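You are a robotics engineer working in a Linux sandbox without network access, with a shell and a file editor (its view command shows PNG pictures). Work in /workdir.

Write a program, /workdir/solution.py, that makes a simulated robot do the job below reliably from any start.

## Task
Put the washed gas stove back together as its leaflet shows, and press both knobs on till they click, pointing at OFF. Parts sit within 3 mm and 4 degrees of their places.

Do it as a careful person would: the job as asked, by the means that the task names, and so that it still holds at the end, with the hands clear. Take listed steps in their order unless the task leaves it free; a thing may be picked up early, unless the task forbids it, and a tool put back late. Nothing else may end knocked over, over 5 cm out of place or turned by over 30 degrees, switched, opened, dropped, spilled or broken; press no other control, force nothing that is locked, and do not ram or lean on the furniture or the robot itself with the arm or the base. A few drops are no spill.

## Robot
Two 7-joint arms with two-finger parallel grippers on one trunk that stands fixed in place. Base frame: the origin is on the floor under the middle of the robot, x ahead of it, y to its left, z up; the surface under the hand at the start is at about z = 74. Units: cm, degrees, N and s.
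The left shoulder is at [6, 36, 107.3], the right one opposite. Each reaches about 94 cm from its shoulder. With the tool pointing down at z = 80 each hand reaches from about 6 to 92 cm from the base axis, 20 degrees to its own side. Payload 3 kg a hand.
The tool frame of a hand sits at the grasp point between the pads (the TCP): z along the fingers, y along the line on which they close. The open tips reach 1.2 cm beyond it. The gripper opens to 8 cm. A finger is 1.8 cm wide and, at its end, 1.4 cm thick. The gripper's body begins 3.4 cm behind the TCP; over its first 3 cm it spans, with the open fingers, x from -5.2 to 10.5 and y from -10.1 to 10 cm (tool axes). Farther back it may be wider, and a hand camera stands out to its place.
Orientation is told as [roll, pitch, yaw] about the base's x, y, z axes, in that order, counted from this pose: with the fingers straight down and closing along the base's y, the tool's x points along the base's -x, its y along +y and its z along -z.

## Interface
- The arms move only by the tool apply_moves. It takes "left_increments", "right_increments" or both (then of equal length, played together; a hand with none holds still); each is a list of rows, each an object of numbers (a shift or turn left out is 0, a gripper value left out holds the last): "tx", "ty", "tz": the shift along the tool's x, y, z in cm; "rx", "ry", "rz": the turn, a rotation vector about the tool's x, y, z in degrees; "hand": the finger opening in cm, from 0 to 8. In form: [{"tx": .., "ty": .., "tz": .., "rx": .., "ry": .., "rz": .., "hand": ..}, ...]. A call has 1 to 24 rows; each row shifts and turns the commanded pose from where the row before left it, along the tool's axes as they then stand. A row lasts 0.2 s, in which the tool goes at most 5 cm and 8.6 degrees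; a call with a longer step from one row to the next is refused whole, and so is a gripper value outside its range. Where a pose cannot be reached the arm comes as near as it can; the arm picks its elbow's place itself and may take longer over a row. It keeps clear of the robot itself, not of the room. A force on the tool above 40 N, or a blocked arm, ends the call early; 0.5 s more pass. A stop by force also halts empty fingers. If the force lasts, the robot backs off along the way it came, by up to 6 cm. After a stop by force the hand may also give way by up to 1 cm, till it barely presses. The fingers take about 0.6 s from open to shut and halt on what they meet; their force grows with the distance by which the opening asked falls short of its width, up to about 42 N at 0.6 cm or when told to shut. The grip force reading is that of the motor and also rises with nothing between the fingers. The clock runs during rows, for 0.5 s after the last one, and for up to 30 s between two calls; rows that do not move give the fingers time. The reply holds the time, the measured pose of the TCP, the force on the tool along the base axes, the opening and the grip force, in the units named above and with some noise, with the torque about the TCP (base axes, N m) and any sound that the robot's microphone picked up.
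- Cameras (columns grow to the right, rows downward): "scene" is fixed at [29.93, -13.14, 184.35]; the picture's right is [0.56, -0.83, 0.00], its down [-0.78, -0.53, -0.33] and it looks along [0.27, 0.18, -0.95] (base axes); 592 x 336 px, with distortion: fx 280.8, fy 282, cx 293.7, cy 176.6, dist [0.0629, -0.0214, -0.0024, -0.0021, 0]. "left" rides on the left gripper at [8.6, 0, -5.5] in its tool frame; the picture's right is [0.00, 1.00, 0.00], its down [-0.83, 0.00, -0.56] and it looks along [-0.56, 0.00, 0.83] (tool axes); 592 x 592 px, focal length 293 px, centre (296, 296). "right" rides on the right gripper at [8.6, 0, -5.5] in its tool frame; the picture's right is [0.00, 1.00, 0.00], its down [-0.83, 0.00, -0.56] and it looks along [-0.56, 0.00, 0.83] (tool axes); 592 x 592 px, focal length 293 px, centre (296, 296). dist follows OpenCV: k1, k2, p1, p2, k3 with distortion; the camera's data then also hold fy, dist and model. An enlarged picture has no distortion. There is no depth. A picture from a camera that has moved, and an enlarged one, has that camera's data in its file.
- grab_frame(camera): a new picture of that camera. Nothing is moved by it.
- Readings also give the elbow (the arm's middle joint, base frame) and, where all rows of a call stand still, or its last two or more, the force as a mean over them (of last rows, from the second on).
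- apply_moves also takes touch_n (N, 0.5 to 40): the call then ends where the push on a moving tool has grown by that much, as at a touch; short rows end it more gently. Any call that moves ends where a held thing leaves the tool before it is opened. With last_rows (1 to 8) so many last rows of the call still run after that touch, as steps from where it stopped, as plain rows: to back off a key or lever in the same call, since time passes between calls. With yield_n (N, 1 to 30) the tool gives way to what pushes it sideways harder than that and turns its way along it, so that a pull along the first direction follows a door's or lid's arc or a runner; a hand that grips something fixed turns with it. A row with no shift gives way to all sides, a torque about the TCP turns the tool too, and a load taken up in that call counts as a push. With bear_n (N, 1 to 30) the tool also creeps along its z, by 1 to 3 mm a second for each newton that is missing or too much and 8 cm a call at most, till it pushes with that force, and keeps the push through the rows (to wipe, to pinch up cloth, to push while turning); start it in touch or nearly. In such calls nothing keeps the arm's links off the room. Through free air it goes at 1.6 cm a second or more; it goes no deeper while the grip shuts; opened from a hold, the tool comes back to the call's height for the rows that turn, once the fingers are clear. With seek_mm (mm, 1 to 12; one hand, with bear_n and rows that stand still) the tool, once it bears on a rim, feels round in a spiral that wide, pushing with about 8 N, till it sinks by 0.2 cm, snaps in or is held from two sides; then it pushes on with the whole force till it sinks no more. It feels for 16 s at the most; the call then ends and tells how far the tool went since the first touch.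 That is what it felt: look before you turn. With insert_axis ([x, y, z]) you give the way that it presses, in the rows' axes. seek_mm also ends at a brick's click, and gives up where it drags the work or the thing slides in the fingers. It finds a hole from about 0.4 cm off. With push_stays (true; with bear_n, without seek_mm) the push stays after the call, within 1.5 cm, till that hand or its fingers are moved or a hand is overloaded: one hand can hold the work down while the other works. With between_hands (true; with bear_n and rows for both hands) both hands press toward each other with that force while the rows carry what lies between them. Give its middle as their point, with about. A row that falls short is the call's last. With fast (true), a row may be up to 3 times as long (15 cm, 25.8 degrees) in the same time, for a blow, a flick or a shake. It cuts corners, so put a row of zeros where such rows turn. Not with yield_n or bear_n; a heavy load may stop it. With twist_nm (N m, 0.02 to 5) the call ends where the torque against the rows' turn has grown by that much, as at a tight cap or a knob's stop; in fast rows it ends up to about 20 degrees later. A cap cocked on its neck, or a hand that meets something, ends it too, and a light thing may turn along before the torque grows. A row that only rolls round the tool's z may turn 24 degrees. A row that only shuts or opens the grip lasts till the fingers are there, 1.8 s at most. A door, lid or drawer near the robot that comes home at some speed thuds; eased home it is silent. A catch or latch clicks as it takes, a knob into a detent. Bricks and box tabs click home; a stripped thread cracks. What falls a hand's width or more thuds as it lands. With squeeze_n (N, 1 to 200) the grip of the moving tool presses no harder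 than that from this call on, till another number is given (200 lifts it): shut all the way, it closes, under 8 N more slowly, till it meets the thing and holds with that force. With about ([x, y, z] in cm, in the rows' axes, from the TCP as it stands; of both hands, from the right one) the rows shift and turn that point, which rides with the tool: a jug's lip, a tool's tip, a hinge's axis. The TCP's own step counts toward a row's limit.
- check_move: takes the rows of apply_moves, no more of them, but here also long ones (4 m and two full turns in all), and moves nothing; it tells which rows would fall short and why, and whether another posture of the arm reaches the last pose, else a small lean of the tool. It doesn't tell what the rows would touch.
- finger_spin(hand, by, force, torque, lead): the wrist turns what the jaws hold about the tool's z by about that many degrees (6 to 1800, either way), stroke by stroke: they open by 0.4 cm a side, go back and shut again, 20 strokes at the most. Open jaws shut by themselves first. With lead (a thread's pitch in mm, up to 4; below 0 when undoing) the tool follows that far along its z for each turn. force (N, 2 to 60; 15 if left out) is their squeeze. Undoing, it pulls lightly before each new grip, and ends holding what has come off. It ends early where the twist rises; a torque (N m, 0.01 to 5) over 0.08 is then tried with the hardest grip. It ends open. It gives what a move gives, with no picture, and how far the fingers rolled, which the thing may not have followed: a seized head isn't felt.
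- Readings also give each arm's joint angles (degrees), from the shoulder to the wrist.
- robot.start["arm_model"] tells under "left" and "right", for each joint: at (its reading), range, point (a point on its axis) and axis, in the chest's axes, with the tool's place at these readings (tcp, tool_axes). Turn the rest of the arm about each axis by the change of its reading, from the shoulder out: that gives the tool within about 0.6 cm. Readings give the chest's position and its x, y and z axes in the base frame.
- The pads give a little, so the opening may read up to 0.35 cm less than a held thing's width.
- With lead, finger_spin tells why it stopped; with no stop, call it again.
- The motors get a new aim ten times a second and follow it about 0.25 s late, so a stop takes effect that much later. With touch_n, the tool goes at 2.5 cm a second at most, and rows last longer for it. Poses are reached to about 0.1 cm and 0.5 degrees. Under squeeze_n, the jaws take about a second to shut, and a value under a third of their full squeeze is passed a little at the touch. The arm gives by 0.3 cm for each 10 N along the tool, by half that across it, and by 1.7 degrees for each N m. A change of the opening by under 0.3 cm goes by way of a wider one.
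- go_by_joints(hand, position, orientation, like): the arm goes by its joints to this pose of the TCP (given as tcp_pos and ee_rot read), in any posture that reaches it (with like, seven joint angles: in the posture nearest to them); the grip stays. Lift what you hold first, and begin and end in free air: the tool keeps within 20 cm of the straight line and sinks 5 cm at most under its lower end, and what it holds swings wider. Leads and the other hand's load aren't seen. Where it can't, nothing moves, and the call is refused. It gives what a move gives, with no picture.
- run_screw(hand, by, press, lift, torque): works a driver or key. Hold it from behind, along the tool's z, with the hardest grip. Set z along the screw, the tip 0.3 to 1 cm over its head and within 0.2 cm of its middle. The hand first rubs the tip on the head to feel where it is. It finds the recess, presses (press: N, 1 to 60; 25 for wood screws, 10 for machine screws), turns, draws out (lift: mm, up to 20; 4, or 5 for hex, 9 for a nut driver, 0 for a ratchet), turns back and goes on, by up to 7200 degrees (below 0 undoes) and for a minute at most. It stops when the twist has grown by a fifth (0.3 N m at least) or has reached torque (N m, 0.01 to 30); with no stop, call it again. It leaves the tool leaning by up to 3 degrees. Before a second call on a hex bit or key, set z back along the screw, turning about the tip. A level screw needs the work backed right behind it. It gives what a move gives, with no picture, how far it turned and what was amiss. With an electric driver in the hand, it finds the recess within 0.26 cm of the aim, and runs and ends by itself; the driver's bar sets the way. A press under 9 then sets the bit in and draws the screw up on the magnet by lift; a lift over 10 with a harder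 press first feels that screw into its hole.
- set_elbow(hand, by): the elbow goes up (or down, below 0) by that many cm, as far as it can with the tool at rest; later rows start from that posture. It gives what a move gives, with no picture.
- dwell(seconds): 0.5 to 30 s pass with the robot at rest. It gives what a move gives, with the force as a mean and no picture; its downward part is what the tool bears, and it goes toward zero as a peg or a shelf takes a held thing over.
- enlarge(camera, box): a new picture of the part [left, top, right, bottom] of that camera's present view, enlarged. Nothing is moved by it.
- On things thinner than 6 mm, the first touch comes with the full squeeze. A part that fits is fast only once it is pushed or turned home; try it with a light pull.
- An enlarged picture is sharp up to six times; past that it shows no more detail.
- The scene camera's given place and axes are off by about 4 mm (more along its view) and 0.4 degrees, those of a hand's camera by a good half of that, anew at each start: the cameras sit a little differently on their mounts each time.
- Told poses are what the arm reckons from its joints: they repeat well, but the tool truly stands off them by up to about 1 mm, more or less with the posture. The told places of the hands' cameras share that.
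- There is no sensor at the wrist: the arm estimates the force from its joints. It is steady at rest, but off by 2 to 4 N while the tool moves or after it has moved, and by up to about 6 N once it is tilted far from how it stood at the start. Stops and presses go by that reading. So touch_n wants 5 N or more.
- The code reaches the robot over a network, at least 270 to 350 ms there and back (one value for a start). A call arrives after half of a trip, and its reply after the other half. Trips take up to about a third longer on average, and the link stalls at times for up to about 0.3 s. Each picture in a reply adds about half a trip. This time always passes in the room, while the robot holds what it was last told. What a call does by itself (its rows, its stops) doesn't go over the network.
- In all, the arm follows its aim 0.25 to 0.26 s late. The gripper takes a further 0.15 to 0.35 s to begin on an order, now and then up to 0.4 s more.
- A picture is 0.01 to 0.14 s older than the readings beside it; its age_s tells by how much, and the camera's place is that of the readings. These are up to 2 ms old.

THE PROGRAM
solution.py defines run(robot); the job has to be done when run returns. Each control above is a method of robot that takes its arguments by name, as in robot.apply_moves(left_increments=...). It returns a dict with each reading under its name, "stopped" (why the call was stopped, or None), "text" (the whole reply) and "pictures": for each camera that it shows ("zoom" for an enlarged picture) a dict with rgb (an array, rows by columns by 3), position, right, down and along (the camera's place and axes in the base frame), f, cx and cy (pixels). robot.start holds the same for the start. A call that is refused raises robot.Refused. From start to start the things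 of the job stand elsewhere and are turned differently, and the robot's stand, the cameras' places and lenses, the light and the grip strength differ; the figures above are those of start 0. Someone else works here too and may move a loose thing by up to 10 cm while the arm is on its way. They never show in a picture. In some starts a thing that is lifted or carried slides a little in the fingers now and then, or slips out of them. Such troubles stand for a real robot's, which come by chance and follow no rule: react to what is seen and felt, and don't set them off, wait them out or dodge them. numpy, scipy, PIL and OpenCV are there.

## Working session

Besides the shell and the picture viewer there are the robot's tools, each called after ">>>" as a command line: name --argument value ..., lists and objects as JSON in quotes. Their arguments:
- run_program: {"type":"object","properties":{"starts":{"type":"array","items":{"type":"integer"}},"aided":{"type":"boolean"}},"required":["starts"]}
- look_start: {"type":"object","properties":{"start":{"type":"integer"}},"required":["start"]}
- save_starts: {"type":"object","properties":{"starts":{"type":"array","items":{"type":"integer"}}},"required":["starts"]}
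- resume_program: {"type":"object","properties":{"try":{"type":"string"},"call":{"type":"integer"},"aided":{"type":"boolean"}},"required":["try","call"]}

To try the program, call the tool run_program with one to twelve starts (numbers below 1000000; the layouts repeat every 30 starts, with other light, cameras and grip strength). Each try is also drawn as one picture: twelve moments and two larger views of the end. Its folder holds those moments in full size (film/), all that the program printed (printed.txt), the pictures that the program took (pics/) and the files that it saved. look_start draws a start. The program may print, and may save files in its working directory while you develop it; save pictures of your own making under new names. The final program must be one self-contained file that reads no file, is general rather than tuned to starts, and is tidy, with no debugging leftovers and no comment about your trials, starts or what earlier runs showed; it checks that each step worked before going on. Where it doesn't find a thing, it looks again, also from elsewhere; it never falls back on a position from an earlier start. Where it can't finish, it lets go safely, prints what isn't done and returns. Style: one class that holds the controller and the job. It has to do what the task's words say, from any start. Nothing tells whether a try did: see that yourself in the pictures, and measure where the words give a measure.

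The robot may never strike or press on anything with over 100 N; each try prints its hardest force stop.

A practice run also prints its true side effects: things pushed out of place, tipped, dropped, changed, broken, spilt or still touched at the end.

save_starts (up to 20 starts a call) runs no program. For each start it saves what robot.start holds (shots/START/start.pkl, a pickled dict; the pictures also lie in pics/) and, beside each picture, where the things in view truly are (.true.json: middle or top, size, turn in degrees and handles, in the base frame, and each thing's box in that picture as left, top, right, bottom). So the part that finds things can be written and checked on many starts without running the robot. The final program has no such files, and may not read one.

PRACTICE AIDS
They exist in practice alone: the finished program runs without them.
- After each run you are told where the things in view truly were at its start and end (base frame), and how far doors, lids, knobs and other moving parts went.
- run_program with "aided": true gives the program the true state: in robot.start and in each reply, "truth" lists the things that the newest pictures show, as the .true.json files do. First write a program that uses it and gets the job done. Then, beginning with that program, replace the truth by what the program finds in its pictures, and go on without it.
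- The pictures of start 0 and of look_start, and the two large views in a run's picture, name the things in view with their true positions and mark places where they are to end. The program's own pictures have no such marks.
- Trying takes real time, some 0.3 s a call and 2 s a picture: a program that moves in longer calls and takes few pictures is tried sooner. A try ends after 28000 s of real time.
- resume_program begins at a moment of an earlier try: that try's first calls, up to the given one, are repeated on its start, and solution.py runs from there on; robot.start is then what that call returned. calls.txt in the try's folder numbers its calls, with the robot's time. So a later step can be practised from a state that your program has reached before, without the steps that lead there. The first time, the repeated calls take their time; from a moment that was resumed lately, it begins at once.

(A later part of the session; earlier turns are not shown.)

```bash
cd /workdir && cat src/b_vision.py
```

```text
# ---------------------------------------------------------------- pictures

BINS = 8                        # directions by which a picture's edges are sorted
SIGHT_STEPS = np.r_[np.arange(0.12, 4, 0.1), np.arange(4, 14, 0.3)]


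def pixels(view, points):
    """Picture coordinates of points given in the camera's frame."""
    return view.centre + view.f * points[..., :2] / np.maximum(points[..., 2:], 0.5)


def project(view, points):
    return pixels(view, moved(inv(view.camera), points))


def sample(image, where):
    where = np.array(where, np.float32, ndmin=3)
    return cv2.remap(image, where, None, cv2.INTER_LINEAR)


def make_view(picture, mount, tool, width):
    """A hand camera's picture with its pose, its gradients and the part that the hand hides."""
    u, _, vt = np.linalg.svd(np.stack([picture[k] for k in ("right", "down", "along")], 1))
    told = frame(picture["position"])
    told[:3, :3] = u @ vt
    view = SimpleNamespace(rgb=picture["rgb"], f=picture["f"], told=told, camera=told @ mount,
                           centre=np.array([picture["cx"], picture["cy"]]) - 0.5, nearness={},
                           known=np.zeros((0, 6)))
    smooth = cv2.GaussianBlur(np.log(view.rgb.astype(np.float32) + 16), (0, 0), 1.1)
    view.gx, view.gy = (cv2.Sobel(smooth, cv2.CV_32F, *order) / 8 for order in ((1, 0), (0, 1)))
    view.noise = max(0.004, 2.5 * np.median(np.sqrt((view.gx ** 2 + view.gy ** 2).mean(2))))
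    view.open = np.zeros(view.rgb.shape[:2], np.uint8)
    view.open[4:-4, 4:-4] = 1
    solids = [np.vstack(pair) for side in (-1, 1)
              for pair in itertools.pairwise(finger_sections(width, side))]
    for corners in solids + [grid((-2.1, 2.1), (-10, 10), (-6, -3.3))]:
        grown = (corners[:, None] + 0.15 * grid((-1, 1), (-1, 1), (-1, 1))).reshape(-1, 3)
        outline = project(view, moved(tool, grown)).astype(np.int32)
        cv2.fillConvexPoly(view.open, cv2.convexHull(outline), 0)
    return view


def nearness(view, blur):
    """Per direction and pixel, how much nearer an edge is than is usual thereabouts, in percent."""
    if not view.nearness:
        best = (view.gx ** 2 + view.gy ** 2).argmax(2)[..., None]
        gx, gy = (np.take_along_axis(g, best, 2)[..., 0] for g in (view.gx, view.gy))
        edges = cv2.Canny(*(np.int16(np.clip(100 * g / view.noise, -2e4, 2e4)) for g in (gx, gy)),
                          130, 260, L2gradient=True)
        edges = (edges > 0) & (view.open > 0)
        angle = np.degrees(np.arctan2(gx, -gy))
        _, known, direction = traced(view, view.known, np.eye(4))
        known_angle = np.degrees(np.arctan2(direction[:, 1], direction[:, 0]))
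        view.nearness[0] = []
        for middle in np.arange(0, 180, 180 / BINS):
            chosen = np.uint8(edges & (abs(wrap(angle - middle, 180)) < 20))
            for x, y in known[abs(wrap(known_angle - middle, 180)) < 30]:
                cv2.circle(chosen, (round(x), round(y)), 2, 0, -1)
            quarters = 4 * cv2.distanceTransform(1 - chosen, cv2.DIST_L2, 5)
            view.nearness[0].append(np.uint8(np.minimum(quarters, 255)))
    if blur not in view.nearness:
        falloff = np.float32(100 * np.exp(-0.5 * np.minimum(np.arange(256) / 4 / blur, 8) ** 2))
        view.nearness[blur] = np.stack(
            [np.int8((near - 0.8 * cv2.GaussianBlur(near, (0, 0), 4 * blur)) * view.open)
             for near in map(falloff.take, view.nearness[0])])
    return view.nearness[blur]


def in_sight(view, points, solids):
    """Which points the picture shows, given the solids that may hide them."""
    seen = sample(view.open, project(view, points))[0] > 0
    ray = view.camera[:3, 3] - points[seen]
    path = points[seen, None] + SIGHT_STEPS[:, None] * (ray / norm(ray, axis=1)[:, None])[:, None]
    free = np.ones(len(path), bool)
    for shape, pose in solids:
        free[free] = distance_to(shape, pose, path[free]).min(1, initial=1) > -0.04
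    seen[seen] = free
    return seen


def outline(shape, pose, eye):
    """All edges of a solid, with the outlines of its round walls as seen from `eye`."""
    edges = [shape.edges]
    x, y = (inv(pose) @ np.r_[eye, 1])[:2]
    for (r0, z0), (r1, z1) in shape.walls:
        if np.hypot(x, y) > 1.2 * r0:
            for side in (-1, 1):
                angle = np.arctan2(y, x) + side * np.arccos(r0 / np.hypot(x, y))
                wall = polyline([(r0, 0, z0), (r1, 0, z1)])
                edges.append(turned_edges(wall, spin(np.degrees(angle))))
    return turned_edges(np.vstack(edges), pose)


def visible_edges(view, things, others=(), most=np.inf):
    edges = np.vstack([outline(shape, pose, view.camera[:3, 3]) for shape, pose in things])
    edges = thinned(edges, most)
    return edges[in_sight(view, edges[:, :3], [*things, *others])]


def traced(view, edges, poses):
    """Edges carried by `poses`: in the camera's frame, in pixels, and their picture direction."""
    relative = inv(view.camera) @ poses
    points = moved(relative, edges[:, :3])
    along = edges[:, 3:] @ np.swapaxes(relative[..., :3, :3], -1, -2)
    direction = along[..., :2] - points[..., :2] * (along[..., 2:] / points[..., 2:])
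    return points, pixels(view, points), direction


def rate(view, edges, poses, blur):
    """How well edges carried by each of the poses lie on the picture's edges (1 at best)."""
    near = nearness(view, blur)
    _, where, direction = traced(view, edges, poses)
    column, row = (np.clip(where[..., k] + 0.5, 0, near.shape[2 - k] - 1).astype(int)
                   for k in (0, 1))
    angle = np.arctan2(direction[..., 1], direction[..., 0])
    values = near[np.round(angle * BINS / np.pi).astype(int) % BINS, row, column]
    return values.sum(-1) / 100 / np.maximum(view.open[row, column].sum(-1), 0.6 * len(edges) + 1)


def match(view, edges, pose, reach):
    """For each edge point, how far the picture's edge lies across it, within `reach` pixels."""
    points, where, direction = traced(view, edges, pose)
    normal = direction[:, ::-1] * (1, -1) / (norm(direction, axis=1)[:, None] + 1e-9)
    steps = np.arange(-reach - 1, reach + 1.5)
    path = where[:, None] + steps[:, None] * normal[:, None]
    gx, gy = sample(view.gx, path), sample(view.gy, path)
    across = np.sqrt(((gx * normal[:, :1, None] + gy * normal[:, 1:, None]) ** 2).mean(2))
    whole = np.sqrt((gx ** 2 + gy ** 2).mean(2))
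    before, here, after = across[:, :-2], across[:, 1:-1], across[:, 2:]
    peak = (here > before) & (here >= after) & (here > np.maximum(view.noise, 0.9 * whole[:, 1:-1]))
    offset = steps[1:-1] + 0.5 * (before - after) / np.minimum(before - 2 * here + after, -1e-9)
    strength = peak * here / (here + 2 * view.noise)
    best = np.arange(len(edges)), (strength * np.exp(-(steps[1:-1] / reach) ** 2)).argmax(1)
    weight = strength[best] * (sample(view.open, where)[0] > 0)
    return SimpleNamespace(points=points, where=where, normal=normal, weight=weight,
                           offset=np.where(weight > 0, offset[best], 0))


def settle(sights, pivot, state, spread, reaches):
    """Gauss-Newton steps on a motion (shift, turn) of edges that are given in the pivot's frame."""
    for reach in reaches:
        pose = pivot @ frame(state[:3], state[3:])
        stiffness, pull = np.diag(spread ** -2.0), -state * spread ** -2.0
        for view, edges in sights:
            found = match(view, edges, pose, reach)
            depth = found.points[:, 2:]
            slope = np.c_[found.normal, -(found.normal * found.points[:, :2]).sum(1) / depth[:, 0]]
            slope = view.f / depth * slope @ view.camera[:3, :3].T @ pivot[:3, :3]
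            arm = edges[:, :3] @ frame(turn=state[3:])[:3, :3].T
            rows = np.c_[slope, np.radians(np.cross(arm, slope))]
            weight = 0.3 * found.weight / (1 + (3 * found.offset / reach) ** 2)
            stiffness += rows.T @ (rows * weight[:, None])
            pull += rows.T @ (found.offset * weight)
        state = state + np.linalg.solve(stiffness, pull)
    return state


def agreement(sights, pose):
    """The share of the edge points in sight that have an edge of the picture on them."""
    hits = []
    for view, edges in sights:
        found = match(view, edges, pose, 3)
        slack = 0.8 + 0.02 * view.f / found.points[:, 2]
        hits.append(np.minimum(1, 1.6 * found.weight) * np.exp(-0.5 * (found.offset / slack) ** 2))
    return sum(h.sum() for h in hits) / (sum(len(h) for h in hits) + 10)


def fit(things, views, spread, others=(), pivot=None):
    """Moves things as one body onto their edges in the views.

    `spread` tells how far off they may be, along and about the pivot's axes.
    Returns the first thing's pose and how well the pictures agree with it.
    """
    shape, pose = things[0]
    if pivot is None:
        pivot = frame((pose @ (0, 0, shape.height / 2, 1))[:3])
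    spread = np.maximum(spread, 1e-3)

    def sights_at(state):
        carried = pivot @ frame(state[:3], state[3:])
        there = [(s, carried @ inv(pivot) @ p) for s, p in things]
        seen = [(v, turned_edges(visible_edges(v, there, others), inv(carried))) for v in views]
        return [(view, edges) for view, edges in seen if len(edges) > 8]

    sights = sights_at(np.zeros(6))
    if not sights:
        return pose, 0.0
    sights_few = [(view, thinned(edges, 120)) for view, edges in sights]
    scale = sights[0][0].f / norm(sights[0][0].camera[:3, 3] - pivot[:3, 3])
    doubt = scale * max(spread[:3].max(), np.radians(spread[3:].max()) * shape.radius / 2)
    random = np.random.default_rng(0)
    states, width = np.zeros((1, 6)), 1.0
    for blur in [b for b in (12, 6, 3) if doubt > 1.5 * b] + [1.5]:
        states = np.vstack([states, states[random.integers(len(states), size=1500)]
                            + width * spread * random.normal(size=(1500, 6))])
        poses = pivot @ frame(states[:, :3], states[:, 3:])
        score = sum(rate(view, edges, poses, blur) for view, edges in sights_few) / len(sights)
        states = states[np.argsort(0.004 * ((states / spread) ** 2).sum(1) - score)[:24]]
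        width = min(0.5, blur / doubt)
    states = [settle(sights_few, pivot, state, spread, (6, 4, 3))
              for state in (np.zeros(6), *states[::3])]
    state = max(states, key=lambda s: agreement(sights, pivot @ frame(s[:3], s[3:]))
                - 0.004 * ((s / spread) ** 2).sum())
    sights = sights_at(state)
    state = settle(sights, pivot, state, spread, (4, 3, 3))
    carried = pivot @ frame(state[:3], state[3:])
    return carried @ inv(pivot) @ pose, agreement(sights, carried)


def best_of(fits):
    return max(fits, key=lambda item: item[1], default=(None, 0.0))


def scan(shape, view, level, low, high, others=(), count=8):
    """The likeliest poses of a solid that stands upright anywhere in a level rectangle."""
    tile, found = 8.0, []
    for corner in grid(*[np.arange(a, b, tile) for a, b in zip(low, high)]):
        middle = frame((*(corner + tile / 2), level))
        edges = visible_edges(view, [(shape, middle)], others, 230)
        if len(edges) < 25:
            continue
        step = max(0.2, 2.5 * norm(view.camera[:3, 3] - middle[:3, 3]) / view.f)
        blur = min((2, 3, 6), key=lambda b: abs(
            b - 0.7 * step * view.f / norm(view.camera[:3, 3] - middle[:3, 3])))
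        offsets = np.arange(-tile / 2, tile / 2, step)
        shifts = frame(grid(offsets, offsets, [0]))
        score = rate(view, thinned(edges, 110), shifts, blur)
        found.append((score.max(), shifts[score.argmax()] @ middle))
    return [pose for _, pose in sorted(found, key=lambda item: -item[0])[:count]]


def without(view, solids):
    """A copy of the view in which the searches pass over the edges of known solids."""
    edges = visible_edges(view, solids)
    known = np.vstack([edges + np.c_[shift * edges[:, 3:], 0 * edges[:, 3:]]
                       for shift in (-0.2, 0, 0.2)])
    return variant(view, nearness={}, known=known)


def rummage(shape, views, point, solids, floor, reach=9.0):
    """The likeliest poses of a solid that has come to rest near a point, in any attitude."""
    cell = 0.2
    span = np.arange(-1, 1, cell / (reach + shape.radius + 4)) * (reach + shape.radius + 4)
    exact = surface_heights(point[:2] + grid(span, span), solids, floor).reshape(len(span), -1)
    worn = cv2.erode(exact, np.ones((4, 4)))
    offsets = np.arange(-reach, reach, 2 * cell)
    offsets = grid(offsets, offsets)
    offsets = offsets[norm(offsets, axis=1) < reach]
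    cells = np.round((offsets - span[0]) / cell).astype(int) @ (len(span), 1)
    found = []
    for tip in (0, 8, 16, *range(24, 181, 13)):
        for way in np.linspace(0, 360, 1 + int(28 * np.sin(np.radians(tip))), endpoint=False):
            attitude = spin(way) @ frame(turn=(0, tip, 0)) @ frame((0, 0, -shape.height / 2))
            skin = moved(attitude, shape.skin)
            under = cells[:, None] + np.round(skin[:, :2] / cell).astype(int) @ (len(span), 1)
            high, low = ((heights.take(under) - skin[:, 2]).max(1) for heights in (exact, worn))
            places = np.vstack([np.c_[offsets, high], np.c_[offsets, low][high - low > 0.4]])
            poses = frame(places + (*point[:2], 0)) @ attitude
            middle = frame((*point[:2], np.median(high))) @ attitude
            score = np.zeros(len(poses))
            best = np.arange(len(poses))
            for view in views:
                edges = turned_edges(visible_edges(view, [(shape, middle)], (), 230), inv(middle))
                score[best] += rate(view, thinned(edges, 80), poses[best], 3)
                best = np.argsort(-score)[:400]
            found += [(score[k] / len(views), poses[k]) for k in best[:3]]
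    distinct = []
    for _, pose in sorted(found, key=lambda item: -item[0]):
        if all(norm(pose[:3, 3] - other[:3, 3]) > 0.8 or lean(inv(other) @ pose) > 15
               for other in distinct):
            distinct.append(pose)
        if len(distinct) == 12:
            break
    return distinct


def best_turn(shape, pose, views, period, blur=2):
    """The pose turned about its own axis to where the solid's marks fit best."""
    if not period:
        return pose
    poses = pose @ spin(np.arange(0, period, 2))
    marks = np.vstack(shape.marks)
    return poses[sum(rate(view, marks, poses, blur) for view in views).argmax()]


def pointed(pose, views):
    """A knob's pose, turned to where its pointer alone fits best."""
    middle = frame(POINTER.edges[:, :3].mean(0))
    fitted, agreed = best_of(
        fit([(POINTER, guess)], views, (0.08, 0.08, 0, 0, 0, 8), pivot=guess @ middle)
        for guess in (pose, best_turn(KNOB, pose, views, 360, blur=6)))
    return pose @ spin(heading(inv(pose) @ fitted)) if agreed > 0.4 else pose


def ported(pose, views, others):
    """The crown's pose, or that pose upside down if its flame ports show at the other end."""
    def spottiness(pose):
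        points, spots = moved(pose, CROWN_PORTS), []
        for view in views:
            red = np.log(sample(view.rgb, project(view, points))[0, :, 0] + 16.0)
            seen = in_sight(view, points, [(CROWN, pose), *others])
            dips = median_filter(red, 15, mode="wrap") - red
            spots.append(dips[binary_erosion(seen, [1] * 15)])
        return np.concatenate(spots).clip(0).sum() / (sum(map(len, spots)) + 10)

    turned = upside_down(CROWN, pose)
    return turned if spottiness(turned) > 0.003 + 2 * spottiness(pose) else pose


def colour_fits(part, pose, view, others=()):
    """Whether the part's face shows brass (or its glare) where it should, else grey or black."""
    points = moved(pose, circle(*part.face)[:, :3])
    points = points[in_sight(view, points, others)]
    if len(points) < 5:
        return True
    red, green, blue = np.median(sample(view.rgb, project(view, points))[0], axis=0) + 12.0
    if part.brass:
        return green > 240 or red > green > blue and red > 1.7 * blue
    return 0.87 < red / green < 1.26 and 0.8 < red / blue < 1.6


def appeared(before, after, level):
    """Points on a level where a fixed camera shows something new, the plainest first."""
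    def busyness(picture):
        smooth = cv2.GaussianBlur(np.log(picture["rgb"].astype(np.float32) + 16), (0, 0), 1)
        return cv2.GaussianBlur(abs(cv2.Laplacian(smooth, cv2.CV_32F)).mean(2), (0, 0), 3)

    gain = busyness(after) - busyness(before)
    row, column = np.nonzero((gain == cv2.dilate(gain, np.ones((25, 25)))) & (gain > 0.005))
    rays = np.c_[column - after["cx"], row - after["cy"], np.full(len(row), after["f"])]
    rays = rays[np.argsort(-gain[row, column])] @ [after[k] for k in ("right", "down", "along")]
    return after["position"] + rays * (level - after["position"][2]) / rays[:, 2:]


def stereo_points(first, second):
    """Points in the room from two views, the second taken a little to the right of the first."""
    baseline = second.camera[:3, 3] - first.camera[:3, 3]
    right = baseline / norm(baseline)
    down = np.cross(first.camera[:3, 2], right)
    down /= norm(down)
    axes = np.stack([right, down, np.cross(right, down)], 1)
    span = 16 * int(first.f * norm(baseline) / 14 / 16 + 1)
    lens = np.array([[first.f, 0, first.centre[0]], [0, first.f, first.centre[1]], [0, 0, 1]])
    wide = lens + [[0, 0, span], [0, 0, 0], [0, 0, 0]]
    size = (first.rgb.shape[1] + span, first.rgb.shape[0])
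    greys, marks = [], []
    for view in (first, second):
        warp = wide @ axes.T @ view.camera[:3, :3] @ inv(lens)
        grey = cv2.GaussianBlur(cv2.cvtColor(view.rgb, cv2.COLOR_RGB2GRAY), (0, 0), 0.8)
        mark = (np.abs(view.gx).mean(2) > 4 * view.noise) * cv2.erode(view.open, np.ones((9, 9)))
        greys.append(cv2.warpPerspective(grey, warp, size))
        marks.append(cv2.warpPerspective(mark, warp, size, flags=cv2.INTER_NEAREST))
    matcher = cv2.StereoSGBM_create(0, span, 7, P1=200, P2=1600, disp12MaxDiff=1, preFilterCap=31,
                                    uniquenessRatio=25, speckleWindowSize=80, speckleRange=1)
    disparity = matcher.compute(*greys) / 16
    row, column = np.nonzero((marks[0] > 0) & (disparity > 15))
    shift = disparity[row, column]
    both = marks[1][row, np.maximum(np.round(column - shift), 0).astype(int)] > 0
    rays = np.c_[column, row, np.ones(len(row))] @ inv(wide).T @ axes.T
    points = (first.camera[:3, 3] + rays * (first.f * norm(baseline) / shift)[:, None])[both]
    if len(points) == 0:
        return points
    return points[cKDTree(points).query_ball_point(points, 0.8, return_length=True) >= 10]
```

```bash
cd /workdir && sed -n 1,390p src/c_job.py
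```

```text
# ---------------------------------------------------------------- the job

TABLE = 74.0                    # about; the stove's fit tells it closely
LOOKOUTS = [("left", 58, 30), ("right", 58, -28), ("left", 36, 32), ("right", 36, -30),
            ("left", 52, 0), ("left", 62, 48), ("right", 60, -52), ("right", 36, 0)]
FURNITURE = 9.0                 # height over the table that is left to what stands beside it
HOVER = 3.5                     # height over a grasp or a seat from which the hand looks again
DRAW = 9.0                      # how far a part that is out of reach is drawn in
PLAIN_POSTURE = [-30, -34, 0, 147, 0, 67, -30]      # joint angles of a parked arm
FAINT, LIKELY, SURE = 0.3, 0.47, 0.55               # how well a thing's edges agree with pictures


class StoveJob:
    """Moves the arms, looks, and works through the leaflet's steps."""

    def __init__(self, robot):
        self.robot = robot
        self.state = robot.start
        self.shoulder = {hand: np.add(self.state["chest position"],
                                      robot.start["arm_model"][hand]["point"][0]) for hand in SIDE}
        self.mount = {hand: np.eye(4) for hand in SIDE}     # a camera's true place in its told one
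        self.stove = {}                                     # the stove's pose as each arm finds it
        self.placed = []                                    # parts that are on, in its frame
        self.first_overview = None                          # the scene before anything is moved
        self.surveys = []                                   # (hand, views) of the table
        self.clutter = np.zeros((0, 3))                     # points of whatever else stands about
        self.clutter_tree = cKDTree(self.clutter)
        self.table_ends = {}                                # y of the table's edge at either side
        self.vacated = []                                   # where parts have lain on the table
        self.tracks = []                                    # (part, point) where one was let go
        self.clicked = False                                # a knob has clicked on and stayed on

    # ------------------------------------------------------------ moving

    def act(self, control, **arguments):
        reply = getattr(self.robot, control)(**arguments)
        if "left_tcp_pos" in reply:
            self.state = reply
        heard = str(reply.get("heard"))
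        if "snap" in heard or "pop" in heard:
            self.clicked = heard.rfind("snap") > heard.rfind("pop")
        return reply

    def play(self, hand, rows, **options):
        return self.act("apply_moves", **{f"{hand}_increments": rows}, **options)

    def tool(self, hand):
        turn = Rotation.from_euler("xyz", self.state[f"{hand}_ee_rot"], degrees=True)
        return frame(self.state[f"{hand}_tcp_pos"], turn.as_rotvec(degrees=True)) @ DOWN

    def width(self, hand):
        return self.state[f"{hand}_width"]

    def twist(self, hand):
        """How far the upper arm is turned out of its plain posture."""
        return abs(self.state[f"{hand}_joint angles"][2])

    def strain(self, hand, poses):
        return strain(self.shoulder[hand], SIDE[hand], poses)

    def bearing(self, hand, point):
        x, y = point[:2] - self.shoulder[hand][:2]
        return np.degrees(np.arctan2(y, x))

    def between(self, hand, start, end, shares):
        """Poses on the straight way, turning the way round that the last joint allows."""
        headings, leans = [], []
        for pose in (start, end):
            middle = self.bearing(hand, pose[:3, 3]) - 45 * SIDE[hand]
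            headings.append(middle + wrap(heading(pose @ DOWN) - middle))
            leans.append(rotation_of(spin(-headings[-1]) @ pose @ DOWN))
        ends = np.c_[[start[:3, 3], end[:3, 3]], np.outer(headings, (0, 0, 1)), leans]
        mixed = ends[0] + np.outer(shares, ends[1] - ends[0])
        return frame(mixed[:, :3], mixed[:, 3:6]) @ frame(turn=mixed[:, 6:]) @ DOWN

    def legs(self, hand, start, end, step):
        """The way as runs of poses, one a row, that begin and end gently and fit into a call."""
        rough = self.between(hand, start, end, np.linspace(0, 1, 9))
        turn = 8 * max(norm(rotation_of(inv(a) @ b)) for a, b in itertools.pairwise(rough))
        rows = max(norm(end[:3, 3] - start[:3, 3]) / step, turn / 7.5, 0.01)
        count = int(np.ceil(rows / 18))
        pace = np.r_[0.3, 0.7, np.ones(max(0, int(np.ceil(rows / count)) - 2)), 0.7, 0.3]
        return [list(self.between(hand, start, end, (k + np.cumsum(pace) / pace.sum()) / count))
                for k in range(count)]

    def move(self, hand, *goals, step=4.5, width=None, **options):
        """Goes straight from goal to goal, till it is stopped. Tells whether it arrived."""
        last = self.tool(hand)
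        calls = [[]]
        for start, end in itertools.pairwise([last, *goals]):
            for leg in self.legs(hand, start, end, step):
                if len(calls[-1]) + len(leg) > 22:
                    calls.append([])
                calls[-1] += leg
        for poses in calls:
            rows = []
            for pose in poses:
                change = inv(last) @ pose
                values = map(float, (*change[:3, 3], *rotation_of(change)))
                rows.append(dict(zip(("tx", "ty", "tz", "rx", "ry", "rz"), values)))
                last = pose
            if width is not None:
                rows[0]["hand"] = float(width)
            reply = self.play(hand, rows + [{"tz": 0.0}] * 2, **options)
            if reply["stopped"] or not self.is_at(hand, last, 1.5):
                return False
        return self.is_at(hand, last, 0.6)

    def is_at(self, hand, pose, within):
        off = inv(pose) @ self.tool(hand)
        return norm(off[:3, 3]) < within and norm(rotation_of(off)) < 6 * max(within, 0.5)

    def ease(self, hand, goal, step, touch, within):
        """Goes slowly toward the goal, till it is that near or touches something. The force
        reading wavers, so a touch counts only once it is felt twice at the same place."""
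        for _ in range(4):
            before = self.tool(hand)
            self.move(hand, goal, step=step, touch_n=touch)
            if self.is_at(hand, goal, within) or self.is_at(hand, before, 0.15):
                return

    def grip(self, hand, width):
        self.play(hand, [{"hand": float(np.clip(width, 0, 8))}, {"tz": 0.0}])

    def rise(self, hand, height):
        self.move(hand, raised(self.tool(hand), height), step=2.5)

    # ------------------------------------------------------------ keeping clear

    def assembly(self, hand):
        """The stove and the parts on it, as (shape, pose)."""
        if hand not in self.stove:
            return []
        return [(shape, self.stove[hand] @ at) for shape, at in [(STOVE, np.eye(4)), *self.placed]]

    def table(self, hand):
        return self.stove[hand][2, 3] if hand in self.stove else TABLE

    def note_clutter(self, hand, views):
        """Takes in what a stereo pair shows above the table, in place of older low points there.
        Lone specks in mid-air are left out."""
        points = stereo_points(*views)
        points = points[(points[:, 2] > self.table(hand) + 0.7) & (points[:, 2] < TABLE + 40)]
        old = self.clutter
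        if len(old):
            shown = np.all([sample(view.open, project(view, old))[0] > 0 for view in views], 0)
            old = old[~shown | (old[:, 2] > TABLE + 12)]
        points = np.unique(np.round(np.vstack([old, points]) / 0.6), axis=0) * 0.6
        company = cKDTree(points).query_ball_point(points, 6, return_length=True)
        self.clutter = points[(company >= 10) | (points[:, 2] < TABLE + 10)]
        self.forget(*self.assembly(hand))

    def forget(self, *things):
        """Leaves things whose shapes are known out of the clutter."""
        for shape, pose in things:
            if shape is STOVE:
                gap = box_distance(moved(inv(pose), self.clutter), (-15, -15, -1), (13, 15, 29))
            else:
                gap = distance_to(shape, pose, self.clutter)
            self.clutter = self.clutter[gap > 1]
        beside = [grid(np.arange(15, 115, 1.2), y + SIDE[hand] * np.arange(3.5, 30, 1.2),
                       [TABLE + FURNITURE]) for hand, y in self.table_ends.items()]
        tops = np.vstack([self.clutter, *beside])
        columns = tops[:, None] - np.outer(np.arange(0, 9, 1.5), (0, 0, 1))
        self.clutter_tree = cKDTree(columns[columns[..., 2] > TABLE])

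    def find_table_ends(self):
        """Finds the table's side edges. Furniture beyond them is too plain to show in stereo."""
        line = polyline([(40, 0, 0), (95, 0, 0)], 0.5)
        for hand, views in self.surveys[:2]:
            beside_stove = self.stove[hand][1, 3] + SIDE[hand] * np.arange(25, 75, 0.2)
            poses = frame(grid([0], beside_stove, [self.table(hand)]))
            score = np.min([rate(view, line, poses, 2) for view in views], 0)
            if score.max() > 0.4:
                self.table_ends[hand] = poses[score.argmax(), 1, 3]
        self.forget()

    def crowding(self, hand, poses, width, load=None):
        """For each tool pose, how much the hand and its load lack of the room that they should
        keep: to the table and the stove, and to the clutter (weighed the more, the nearer)."""
        points, room = hand_points(width)
        if load is not None:
            carried = moved(load[1], thinned(load[0].edges, 150)[:, :3])
            points, room = np.vstack([points, carried]), np.r_[room, np.full(len(carried), 1.3)]
        points = moved(poses, points)
        gap = clearance(points, self.assembly(hand), self.table(hand))
        loose = self.clutter_tree.query(points, distance_upper_bound=2.5)[0]
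        loose = np.maximum(room + 0.7 - loose, 0).max(-1)
        return np.maximum(room - gap, 0).max(-1), loose * np.maximum(loose, 1) ** 2

    def travel(self, hand, goal, width=None, load=None):
        """Goes up, across and down to the goal, by the lowest way that is clear and in reach.
        Tells whether it arrived; an empty hand that did not draws up."""
        start = self.tool(hand)
        opening = max(width or 0, self.width(hand))
        least, way = np.inf, []
        for lift, back in itertools.product((0, 2, 4, 7, 10, 14, 20), (0, 8, 16)):
            height = max(start[2, 3], goal[2, 3]) + lift
            above = [raised(pose, height - pose[2, 3]) for pose in (start, goal)]
            outward = [(pose[:3, 3] - self.shoulder[hand]) * (1, 1, 0) for pose in above]
            drawn = [frame(-unit(out) * np.clip(norm(out) - 66, 0, back)) @ pose
                     for out, pose in zip(outward, above)]
            across = [above[0], *drawn, above[1]]
            poses = np.array([pose for a, b in itertools.pairwise(across)
                              if a is drawn[0] or not np.allclose(a, b)
                              for leg in self.legs(hand, a, b, 3) for pose in leg])
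            cost = 50 * np.isinf(self.strain(hand, poses)).mean() + 0.01 * (lift + back / 4)
            if cost < least:
                firm, loose = self.crowding(hand, poses, opening, load)
                cost += 3 * firm.max() + loose.max()
                if cost < least:
                    least, way = cost, across
        way = [b for a, b in itertools.pairwise([start, *way, goal]) if not np.allclose(a, b)]
        arrived = self.move(hand, *(way or [goal]), width=width, step=3.5 if load else 4.5)
        if not arrived and load is None:
            self.rise(hand, max(0, TABLE + 33 - self.tool(hand)[2, 3]))
        return arrived

    def park(self, hand):
        """Takes a hand out of the other's way, in a plain posture. Tells whether it is there."""
        position = [38.0, 54.0 * SIDE[hand], TABLE + 36]
        pose = frame(position) @ DOWN
        arrived = self.is_at(hand, pose, 2) or self.travel(hand, pose)
        if self.tool(hand)[2, 3] > TABLE + 30 and (self.twist(hand) > 10 or not arrived):
            with contextlib.suppress(self.robot.Refused):
                self.act("go_by_joints", hand=hand, position=position, orientation=[0, 0, 0],
                         like=PLAIN_POSTURE)
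        return self.is_at(hand, pose, 4)

    def use(self, hand):
        """Clears the way for one hand."""
        if not (self.park(OTHER[hand]) or self.park(OTHER[hand])):
            raise RuntimeError(f"the {OTHER[hand]} arm does not get out of the way")
        if self.twist(hand) > 28:
            self.park(hand)
        return hand

    # ------------------------------------------------------------ looking

    def look(self, hand, point=None, radius=None):
        """A view of the hand's camera; enlarged round `point` if a radius is given."""
        tool = self.tool(hand)
        if radius is None:
            picture = self.act("grab_frame", camera=hand)["pictures"][hand]
        else:
            whole = self.robot.start["pictures"][hand]
            size = min(whole["rgb"].shape[:2])
            x, y, depth = moved(inv(tool @ CAMERA), np.array([point]))[0]
            half = np.clip(whole["f"] * radius / depth, size / 10, size / 2)
            middle = np.array([whole["cx"], whole["cy"]]) + whole["f"] * np.array([x, y]) / depth
            left, top = (np.clip(middle, half, size - half) - half).astype(int).tolist()
            box = [left, top, left + int(2 * half), top + int(2 * half)]
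            picture = self.act("enlarge", camera=hand, box=box)["pictures"]["zoom"]
        return make_view(picture, self.mount[hand], tool, self.width(hand))

    def viewpoint(self, hand, point, distance, turn=0, tilt=0):
        """A clear tool pose in reach from which the camera has `point` well above the fingers."""
        poses = []
        for more_tilt, farther in itertools.product((0, 8, 16, 24, 32, 40, -12, -24), (0, 5, 10)):
            pose = (spin(self.bearing(hand, point)) @ frame(turn=(0, -tilt - more_tilt, 0))
                    @ spin(turn) @ DOWN)
            target = CAMERA @ np.r_[(distance + farther) * unit(np.array([0, -0.16, 1])), 1]
            poses.append(frame(point - (pose @ target)[:3]) @ pose)
        poses = np.array(poses)
        firm, loose = self.crowding(hand, raised(poses, -1), 8)
        cost = np.minimum(self.strain(hand, poses), 99) + 3 * firm + loose
        return poses[np.argmin(cost + 0.02 * np.arange(len(poses)))]

    def look_twice(self, hand, pose, baseline, point=None, radius=None):
        """A stereo pair from either side of a tool pose."""
        self.travel(hand, pose @ frame((0, -baseline / 2, 0)), width=8)
        first = self.look(hand, point, radius)
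        self.move(hand, self.tool(hand) @ frame((0, baseline, 0)))
        return [first, self.look(hand, point, radius)]

    def survey(self, hand, x, y):
        """Looks over the table from high up, with the camera above (x, y)."""
        self.use(hand)
        pose = frame(turn=(0, 8, 0)) @ DOWN
        pose[:3, 3] = np.subtract((x, y, TABLE + 42), (pose @ CAMERA)[:3, 3])
        views = self.look_twice(hand, pose, 9)
        self.note_clutter(hand, views)
        self.surveys.append((hand, views))

    def overview(self):
        """The scene camera's picture with both arms parked."""
        for hand in SIDE:
            self.park(hand)
        return self.act("grab_frame", camera="scene")["pictures"]["scene"]

    def nearer_hand(self, point):
        return min(SIDE, key=lambda hand: norm(point - self.shoulder[hand]))

    def way_in(self, point):
        """The level way from a point to the nearer shoulder."""
        return (self.shoulder[self.nearer_hand(point)] - point) * (1, 1, 0)

    def in_reach(self, point):
        end = self.table_ends.get(self.nearer_hand(point), 80)
        return point[0] > 20 and abs(point[1]) < abs(end) + 1 and norm(self.way_in(point)) < 98

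    # ------------------------------------------------------------ the stove

    def find_stove(self):
        """Finds the stove in the surveys, adding more of them until it is found."""
        self.survey(*LOOKOUTS[0])
        for lookout in LOOKOUTS[1:]:
            self.survey(*lookout)
            views = [view for _, pair in self.surveys for view in pair]
            guesses = [best_turn(STOVE, pose, views, 360) for view in views[::2]
                       for pose in scan(BURNER, view, TABLE, (30, -48), (94, 48), count=2)]
            pose, agreed = best_of(fit([(STOVE, guess)], views, (0.5, 0.5, 0.5, 0, 0, 2))
                                   for guess in guesses)
            if agreed > FAINT:
                self.stove = {hand: pose for hand in SIDE}
                self.forget((STOVE, pose))
                return
        raise RuntimeError("the stove is not found")

    def calibrate(self, hand):
        """Finds the stove's pose and the camera's place on the hand from views round the burner."""
        self.use(hand)
        stove, sights = self.stove[hand], []
        for distance, turn, tilt, radius in (
                (30, 0, 0, None), (21, 55, 0, 8.5), (21, -110, 0, 8.5), (21, -45, 0, 8.5),
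                (21, 0, -14, 8.5), (22, 0, 20, 8.5)):
            point = (stove @ (0 if radius else -4, 0, 7.5, 1))[:3]
            self.travel(hand, self.viewpoint(hand, point, distance, turn * SIDE[hand], tilt), 8)
            view = self.look(hand, point, radius)
            pose, agreed = fit([(STOVE, stove)], [view], (0.4, 0.4, 0.4, 0.3, 0.3, 0.5))
            if agreed > FAINT:
                edges = turned_edges(visible_edges(view, [(STOVE, pose)]), inv(pose))
                sights.append((view, edges, match(view, edges, pose, 3)))
        if len(sights) < 4:
            raise RuntimeError("the stove is not seen well enough")

        def poses(values):
            return frame(values[:3]) @ stove @ spin(values[3]), frame(values[4:7], values[7:])

        def misses(values):
            pose, mount = poses(values)
            rows = [values[4:] * 4]
            for view, edges, found in sights:
                where = pixels(view, moved(inv(view.told @ mount) @ pose, edges[:, :3]))
                miss = ((where - found.where) * found.normal).sum(1) - found.offset
                rows.append(miss * found.weight * found.points[:, 2] / view.f / 0.04)
            return np.concatenate(rows)

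        solution = least_squares(misses, np.zeros(10), loss="soft_l1")
        self.stove[hand], self.mount[hand] = poses(solution.x)
        for owner, views in self.surveys:
            for view in views:
                view.camera = view.told @ self.mount[owner]

    # ------------------------------------------------------------ finding a loose part

    def could_lie(self, hand, part, pose):
        """Whether the part in this pose stays out of the table, the stove and its own twin."""
        solids = self.assembly(hand)
        if any(shape is part and norm((at - pose)[:2, 3]) < 2.5 for shape, at in solids):
            return False
        return clearance(moved(pose, part.skin), solids, self.table(hand)).min() > -0.4

    def spot(self, part, hand, views, low, high):
        """(pose, agreement) wherever the views may show the part standing on the table."""
        stove, found = self.assembly(hand)[:1], []
        guesses = [pose for view in views
                   for pose in scan(part, view, self.table(hand), low, high, stove)
                   if colour_fits(part, pose, view, stove) and self.could_lie(hand, part, pose)]
        for count, pose in enumerate(guesses):
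            if all(norm(pose[:3, 3] - earlier[:3, 3]) > 0.5 for earlier in guesses[:count]):
                pose = best_turn(part, pose, views, part.period)
                pose, agreed = fit([(part, pose)], views, (0.2, 0.2, 0.05, 0, 0, 2), stove)
                if all(colour_fits(part, pose, view, stove) for view in views):
                    found.append((pose, agreed))
        return found

    def spot_fallen(self, part, hand, views, point):
        """The same for a part that may lie in any attitude, also on the stove."""
        solids, found = self.assembly(hand), []
        views = [without(view, solids) for view in views]
        for pose in rummage(part, views, point, solids, self.table(hand)):
            pose, _ = fit([(part, pose)], views, (0.3, 0.3, 0.3, 4, 4, 4), solids)
            pose = best_turn(part, pose, views, part.period)
            pose, agreed = fit([(part, pose)], views, (0.2, 0.2, 0.2, 3, 3, 3), solids)
            if self.could_lie(hand, part, pose) and all(
                    colour_fits(part, pose, view, solids) for view in views):
                found.append((pose, agreed))
```

```bash
cd /workdir && sed -n 391,770p src/c_job.py
```

```text
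        return found

    def close_views(self, hand, part, pose):
        point = (pose @ (0, 0, part.height / 2, 1))[:3] + (0, 0, part.height / 2)
        viewpoint = self.viewpoint(hand, point, 18 + 0.8 * part.radius, tilt=-8)
        return self.look_twice(hand, viewpoint, 10, point, 1.2 * part.radius + 1.5)

    def look_for(self, part, point, fallen):
        """Looks round a point. Returns the part's pose there, or None."""
        hand = self.use(self.nearer_hand(point))
        solids = self.assembly(hand)
        point = np.r_[point[:2], surface_heights([point[:2]], solids, self.table(hand))]
        views = self.look_twice(hand, self.viewpoint(hand, point, 22 + part.radius), 6)
        self.note_clutter(hand, views)
        found = self.spot(part, hand, views, point[:2] - 16, point[:2] + 16)
        if fallen:
            self.travel(hand, self.viewpoint(hand, point, 22 + part.radius, -90 * SIDE[hand]))
            found += self.spot_fallen(part, hand, [*views, self.look(hand)], point)
        pose, agreed = best_of(found)
        if agreed < FAINT or not self.in_reach(pose[:3, 3]):
            return None
        if agreed > SURE and not fallen:
            return pose
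        rivals = [other for other, a in found
                  if a > 0.6 * agreed and norm(other[:3, 3] - pose[:3, 3]) < 4]
        views = self.close_views(hand, part, pose)
        pose, agreed = best_of(fit([(part, rival)], views, (0.2, 0.2, 0.2, 3, 3, 3), solids)
                               for rival in [*rivals, upside_down(part, pose)])
        if agreed < LIKELY or not all(colour_fits(part, pose, view, solids) for view in views):
            return None
        if part is CROWN:
            return ported(pose, views, solids)
        return pointed(pose, views) if part is KNOB else pose

    def hints(self, part, surveys):
        """(agreement, point) wherever the surveys may show the part, the likeliest first."""
        found = [(agreed, pose[:3, 3]) for hand, views in surveys
                 for pose, agreed in self.spot(part, hand, views, (24, -72), (104, 72))
                 if self.in_reach(pose[:3, 3])]
        return sorted(found, key=lambda hint: -hint[0])

    def landings(self, part):
        """Points where the part may have come down: where it was let go, or the scene changed."""
        yield from (point for which, point in self.tracks[::-1] if which is part)
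        changes = appeared(self.first_overview, self.overview(), TABLE + 2)
        yield from [*filter(self.in_reach, changes)][:4]

    def places_to_look(self, part, traces):
        """Points at which to look for a part, the likeliest first, and whether it may have fallen
        there. `traces` are its last known places. New pictures are taken as the points run out."""
        if traces:
            yield from ((point, True) for point in itertools.chain(traces, self.landings(part)))
        hints = [(agreed, point) for agreed, point in self.hints(part, self.surveys)
                 if all(norm(point - old) > 2 for old in self.vacated)]
        yield from ((point, bool(traces)) for agreed, point in hints if agreed > LIKELY)
        for lookout in [*LOOKOUTS[2:], *LOOKOUTS[:2]]:
            self.survey(*lookout)
            hints = sorted(hints + self.hints(part, self.surveys[-1:]), key=lambda hint: -hint[0])
            yield from ((point, bool(traces)) for agreed, point in hints if agreed > LIKELY)
        yield from ((point, True) for point in self.landings(part))
        yield from ((point, True) for _, point in hints[:10])

    def sightings(self, part, traces):
        """Poses in which the part is seen lying loose, for as long as there are places to look."""
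        tried = []
        for point, fallen in self.places_to_look(part, traces):
            if all(norm((point - old)[:2]) > 4 or fallen > then for old, then in tried):
                tried.append((point, fallen))
                pose = self.look_for(part, point, fallen)
                if pose is not None:
                    yield pose

    # ------------------------------------------------------------ planning a grasp

    @staticmethod
    def seat_target(part, place):
        """A target: the poses (in the stove's frame) in which a part may be set down, and how."""
        poses = place @ spin(np.arange(0, 360, part.period or 15))
        return SimpleNamespace(poses=poses, on_table=False, slide=part.slide, tilt=40,
                               snaps=part is KNOB)

    def table_target(self, part, point):
        """A target for laying a part down where there is room near a point, to take it anew."""
        room = self.clutter_tree.query(self.vacated)[0] - part.radius
        places = np.array(self.vacated)[room >= min(7, room.max())]
        places = places[np.argsort(norm(places - point, axis=1))[:3]]
        places = moved(inv(self.stove["left"]), places)
        poses = frame(places[:, None] * (1, 1, 0)) @ spin(np.arange(0, 360, 15))
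        return SimpleNamespace(poses=poses.reshape(-1, 4, 4), on_table=True, slide=0.4, tilt=96,
                               snaps=False)

    def placings(self, hand, part, target, held):
        """Ways to set down a part that lies as `held` in the tool, the easiest first: (cost, the
        part's pose when it is down, how high above that the fingers have to let go)."""
        attitude = laid_down(part, held) if target.on_table else np.eye(4)
        seats = self.stove[hand] @ target.poses @ attitude
        tools = seats @ inv(held)
        costs = np.maximum(self.strain(hand, tools), self.strain(hand, raised(tools, HOVER)))
        costs += max(lean(attitude) - 21, 0) / 3
        lifts = np.arange(0, target.slide + 0.01, 0.1)
        found = []
        for k in np.argsort(costs)[:12 if target.on_table else 6]:
            if np.isfinite(costs[k]):
                poses = frame(grid([0], [0], lifts)) @ tools[k]
                firm, loose = self.crowding(hand, poses, part.width + part.play[1])
                level = np.argmin(firm + 0.01 * lifts)
                if firm[level] < 0.5:
                    cost = costs[k] + 4 * firm[level] + loose[level] + lifts[level]
                    found.append((cost, seats[k], lifts[level]))
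        return sorted(found, key=lambda item: item[0])

    def plan(self, part, pose, target, failed):
        """The hand and the grasp (in the part's frame) that suit both the pick and the target.
        Tool poses in which a pick has failed count against their like."""
        options = []
        for hand, (tilt, grasp) in itertools.product(SIDE, grasps(part, target.tilt)):
            tool = pose @ grasp
            cost = self.strain(hand, tool) + 0.02 * abs(tilt)
            cost += (tilt ** 2 + lean(tool @ DOWN) ** 2) / 1150
            cost += sum(who == hand and norm(rotation_of(inv(old) @ tool)) < 25
                        for who, old in failed)
            if target.snaps:                        # the camera reads the pointer best lengthwise
                cost += 0.5 * grasp[0, 1] ** 2
            options.append((cost, hand, grasp))
        least, best = np.inf, (None, None)
        for cost, hand, grasp in sorted(options, key=lambda item: item[0]):
            if cost >= least:
                break
            poses = np.array([backed(pose @ grasp, distance) for distance in (0, 2, 5)])
            firm, loose = self.crowding(hand, poses, part.width + part.play[0])
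            cost += 4 * firm.max() + 2 * loose.max() if firm.max() < 0.6 else np.inf
            if cost < least:
                placings = self.placings(hand, part, target, inv(grasp))
                cost += placings[0][0] if placings else np.inf
            if cost < least:
                least, best = cost, (hand, grasp)
        return best

    # ------------------------------------------------------------ picking and placing

    def holds(self, hand, part):
        return self.width(hand) > 0.45 * part.width and self.state[f"{hand}_finger_force"] > 5

    def take(self, hand, part, pose, grasp):
        """From just off the grasp: looks again, goes in and grips. Returns the part's pose in the
        tool frame, or None if the hand has drawn back without it."""
        spread = (0.2, 0.2, 0.03, 0, 0, 1 if part.period else 0)
        if lean(pose) > 8:
            spread = (0.15, 0.15, 0.15, 1, 1, 1)
        pose, agreed = fit([(part, pose)], [self.look(hand)], spread, self.assembly(hand))
        if agreed < FAINT:
            return None
        self.move(hand, backed(pose @ grasp, 2))
        self.ease(hand, pose @ grasp, step=0.4, touch=8, within=0.25)
        if self.is_at(hand, pose @ grasp, 0.45):
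            self.grip(hand, 0)
            if abs(self.width(hand) - part.width) < min(0.7, 0.6 * part.width):
                return inv(self.tool(hand)) @ pose
            self.grip(hand, part.width + part.play[0])
        self.move(hand, backed(self.tool(hand), HOVER), step=2.5)
        return None

    def pick(self, hand, part, pose, grasp):
        """Takes the part up. Returns its pose in the tool frame, or None if it isn't held."""
        self.use(hand)
        if not self.travel(hand, backed(pose @ grasp, HOVER), part.width + part.play[0]):
            return None
        held = self.take(hand, part, pose, grasp)
        if held is not None:
            self.rise(hand, HOVER)
        return held if self.holds(hand, part) else None

    def in_hand(self, hand, part, held):
        """The part's pose in the tool frame, as the camera shows it now."""
        tool, view, solids = self.tool(hand), self.look(hand), self.assembly(hand)
        found = []
        for doubt in (1, 3):
            spread = doubt * np.array([0.25, 0.08, 0.25, 2, 4, 4])
            found.append(fit([(part, tool @ held)], [view], spread, solids, tool))
            if found[-1][1] > SURE:
                break
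        pose, agreed = best_of(found)
        if agreed < FAINT:
            return held
        if part is KNOB:
            views = [self.look(hand, (pose @ (0, 0, 1.5, 1))[:3], 3.0)]
            pose, _ = fit([(part, pose)], views, (0.05, 0.05, 0.05, 1, 1, 2), solids)
            pose = pointed(pose, views)
        seen = inv(tool) @ pose
        return seen if part.period else seen @ spin(-heading(inv(held) @ seen))

    def line_up(self, hand, part, target, held):
        """Carries the part to just above the target. Returns its hold, and a placing or None."""
        placing = None
        for _ in range(4):
            placings = self.placings(hand, part, target, held)
            if not placings:
                return held, None
            if placing is None:
                placing = placings[0]
                hover = raised(placing[1], HOVER) @ inv(held)
                arrived = self.travel(hand, hover, load=(part, held))
            else:
                placing = min(placings, key=lambda other: norm(other[1] - placing[1]))
                arrived = self.move(hand, raised(placing[1], HOVER) @ inv(held), step=1)
            if not arrived or not self.holds(hand, part):
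                return held, None
            before, held = held, self.in_hand(hand, part, held)
            change = inv(before) @ held
            if norm(change[:3, 3]) < 0.2 and norm(rotation_of(change)) < 2:
                break
        return held, placing

    def lower(self, hand, part, target, held, placing, feel):
        """Lowers the part, feeling for the way if asked to. Tells whether it got there."""
        _, seat, lift = placing
        goal = raised(seat, lift) @ inv(held)
        near = 0.6 if target.snaps else max(0.25, target.slide + 0.1 - lift)

        def left_to_go():
            return self.tool(hand)[2, 3] - goal[2, 3]

        self.move(hand, raised(goal, HOVER - lift - 0.3), step=1)
        if not self.holds(hand, part):
            return False
        self.ease(hand, raised(goal, 0.1 if lift else -0.2), step=0.3, touch=6, within=0.45)
        if feel and self.holds(hand, part) and left_to_go() > near:
            self.play(hand, [{"tz": 0.0}] * 4, bear_n=8, seek_mm=4,
                      insert_axis=(-self.tool(hand)[2, :3]).tolist())
        if not target.snaps:
            return left_to_go() < near
        if not self.clicked and left_to_go() < 1 and self.holds(hand, part):
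            self.move(hand, raised(self.tool(hand), -left_to_go() - 0.5), step=0.2, touch_n=22)
        return self.clicked

    def let_go(self, hand, play):
        self.grip(hand, self.width(hand) + play)
        self.move(hand, backed(self.tool(hand), HOVER), step=2.5)

    def put_down(self, hand):
        """Sets whatever the hand holds on what is under it."""
        floor = raised(self.tool(hand), TABLE - self.tool(hand)[2, 3])
        self.ease(hand, floor, step=0.5, touch=7, within=0.5)
        self.let_go(hand, 0.8)

    def put(self, hand, part, target, held):
        """Sets the part in the hand down at the target, or on the table if that fails.
        Returns where it left the hand."""
        table = self.table_target(part, self.tool(hand)[:3, 3])
        for count, target in enumerate([target] * 3 + [table] * 2):
            held, placing = self.line_up(hand, part, target, held)
            feel = count in (1, 2) or target.snaps
            down = placing and self.lower(hand, part, target, held, placing, feel)
            where = (self.tool(hand) @ held)[:3, 3]
            if down or not self.holds(hand, part):
                self.let_go(hand, part.play[1])
                return where
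            self.rise(hand, 2)
        self.put_down(hand)
        return where

    def draw_in(self, hand, part, pose):
        """Sets one fingertip of the open hand on a part that lies too far out for a grasp, as far
        onto it as the arm reaches, and draws it nearer. Tells whether the finger got there."""
        inward = unit(self.way_in(pose[:3, 3]))
        turn, side, onto = grid(range(0, 360, 5), (-1, 1), (0.4, 0.8, 2.8)).T
        tools = spin(turn) @ frame(turn=(0, 48, 0)) @ DOWN
        tips = moved(tools, np.outer(side, (0, 4.7, 0))[:, None] + (-0.7, 0, 1.2))[:, 0]
        top = (pose @ (0, 0, part.height, 1))[:3]
        tools[:, :3, 3] = top + np.outer(part.radius - onto, inward) - tips
        firm, loose = self.crowding(hand, np.array([tools, frame(DRAW * inward) @ tools]), 8)
        costs = self.strain(hand, tools) + (4 * firm + loose).max(0) - onto
        tool = tools[costs.argmin()]
        if np.isinf(costs.min()) or not self.travel(self.use(hand), raised(tool, HOVER), 8):
            return False
        self.ease(hand, raised(tool, 0.4 - part.height), step=0.3, touch=6, within=0.2)
        self.move(hand, frame(DRAW * inward) @ self.tool(hand), step=0.6)
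        self.rise(hand, HOVER)
        return True

    # ------------------------------------------------------------ the steps

    def bring(self, part, place, traces, failed):
        """Takes the part to its place, or else lays it on the table so that the next hold can.
        Returns the hand that had it, and the points where the part may be now."""
        seat = self.seat_target(part, place)
        for pose in self.sightings(part, traces):
            origin = pose[:3, 3]
            if not traces:
                self.vacated.append(origin)
            self.forget((part, pose))
            table = self.table_target(part, origin)
            ways = [(part, seat), (part, table)]
            if part.under:
                ways.append((from_below(part), table))
            for side, target in ways:
                hand, grasp = self.plan(side, pose, target, failed)
                if hand is None:
                    continue
                held = self.pick(hand, side, pose, grasp)
                if held is None:
                    failed.append((hand, pose @ grasp))
                    return hand, [origin]
                return hand, [self.put(hand, side, target, held), origin]
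            hand, inward = self.nearer_hand(origin), self.way_in(origin)
            if norm(inward) > 86 and self.draw_in(hand, part, pose):
                return hand, [origin + DRAW / 2 * unit(inward)]
        raise RuntimeError(f"the {part.name} is not found where a hand can take it")

    def check(self, hand, part, place):
        """The part's pose in the stove's frame if it is seen in its place, else None."""
        seat = self.stove[hand] @ place
        views = self.close_views(hand, part, seat)
        spread = (0.15, 0.15, 0.15, 1.5, 1.5, 3 if part.period else 0)
        pose, agreed = fit([(part, seat)], views, spread, self.assembly(hand))
        off = inv(seat) @ (pointed(pose, views) if part is KNOB else pose)
        turn = abs(wrap(heading(off), part.period)) if part.period else 0
        shift = max(norm(off[:2, 3]), abs(off[2, 3]))
        if agreed > LIKELY and shift < 0.27 and lean(off) < 3 and turn < 3:
            return place @ off
        return None

    def fit_part(self, part, place, traces=()):
        """Does one step of the leaflet, till the part is seen in its place.
        Tells whether the part has come down elsewhere on the stove before that."""
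        hand, failed, strayed, self.clicked = "right", [], False, False
        for _ in range(12):
            if traces:
                x, y, _ = moved(inv(self.stove[hand]), np.array(traces))[0]
                if norm(place[:2, 3] - (x, y)) < 2:
                    found = self.check(self.use(hand), part, place)
                    if found is not None and (self.clicked or part is not KNOB):
                        self.placed.append((part, found))
                        return strayed
                strayed |= np.hypot(x, y) < part.radius + 6
            hand, traces = self.bring(part, place, traces, failed)
            self.tracks.append((part, traces[0]))
        raise RuntimeError(f"the {part.name} does not go into its place")

    def mind_crown_cover(self):
        """Puts the crown cover back if a falling part has knocked it off."""
        for count, (part, _) in enumerate(self.placed[:-1]):
            if part is CROWN_COVER:
                del self.placed[count]
                place = frame((0, 0, part.seat))
                self.fit_part(part, place, [(self.stove["right"] @ place)[:3, 3]])

    def run(self):
        try:
            self.first_overview = self.overview()
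            self.find_stove()
            self.calibrate("right")
            self.calibrate("left")
            self.find_table_ends()
            for part, place in STEPS:
                if self.fit_part(part, place):
                    self.mind_crown_cover()
        except (self.robot.Refused, RuntimeError) as trouble:
            print("Giving up:", trouble)
        for hand in SIDE:
            if self.state[f"{hand}_finger_force"] > 20 and 0.15 < self.width(hand) < 7:
                self.put_down(hand)
            self.park(hand)
        left_over = [part.name for part, _ in STEPS]
        for part, _ in self.placed:
            left_over.remove(part.name)
        if left_over:
            print("Not done:", ", ".join(left_over))
        else:
            print("The stove is together, and both knobs are on at OFF.")


def run(robot):
    StoveJob(robot).run()
```

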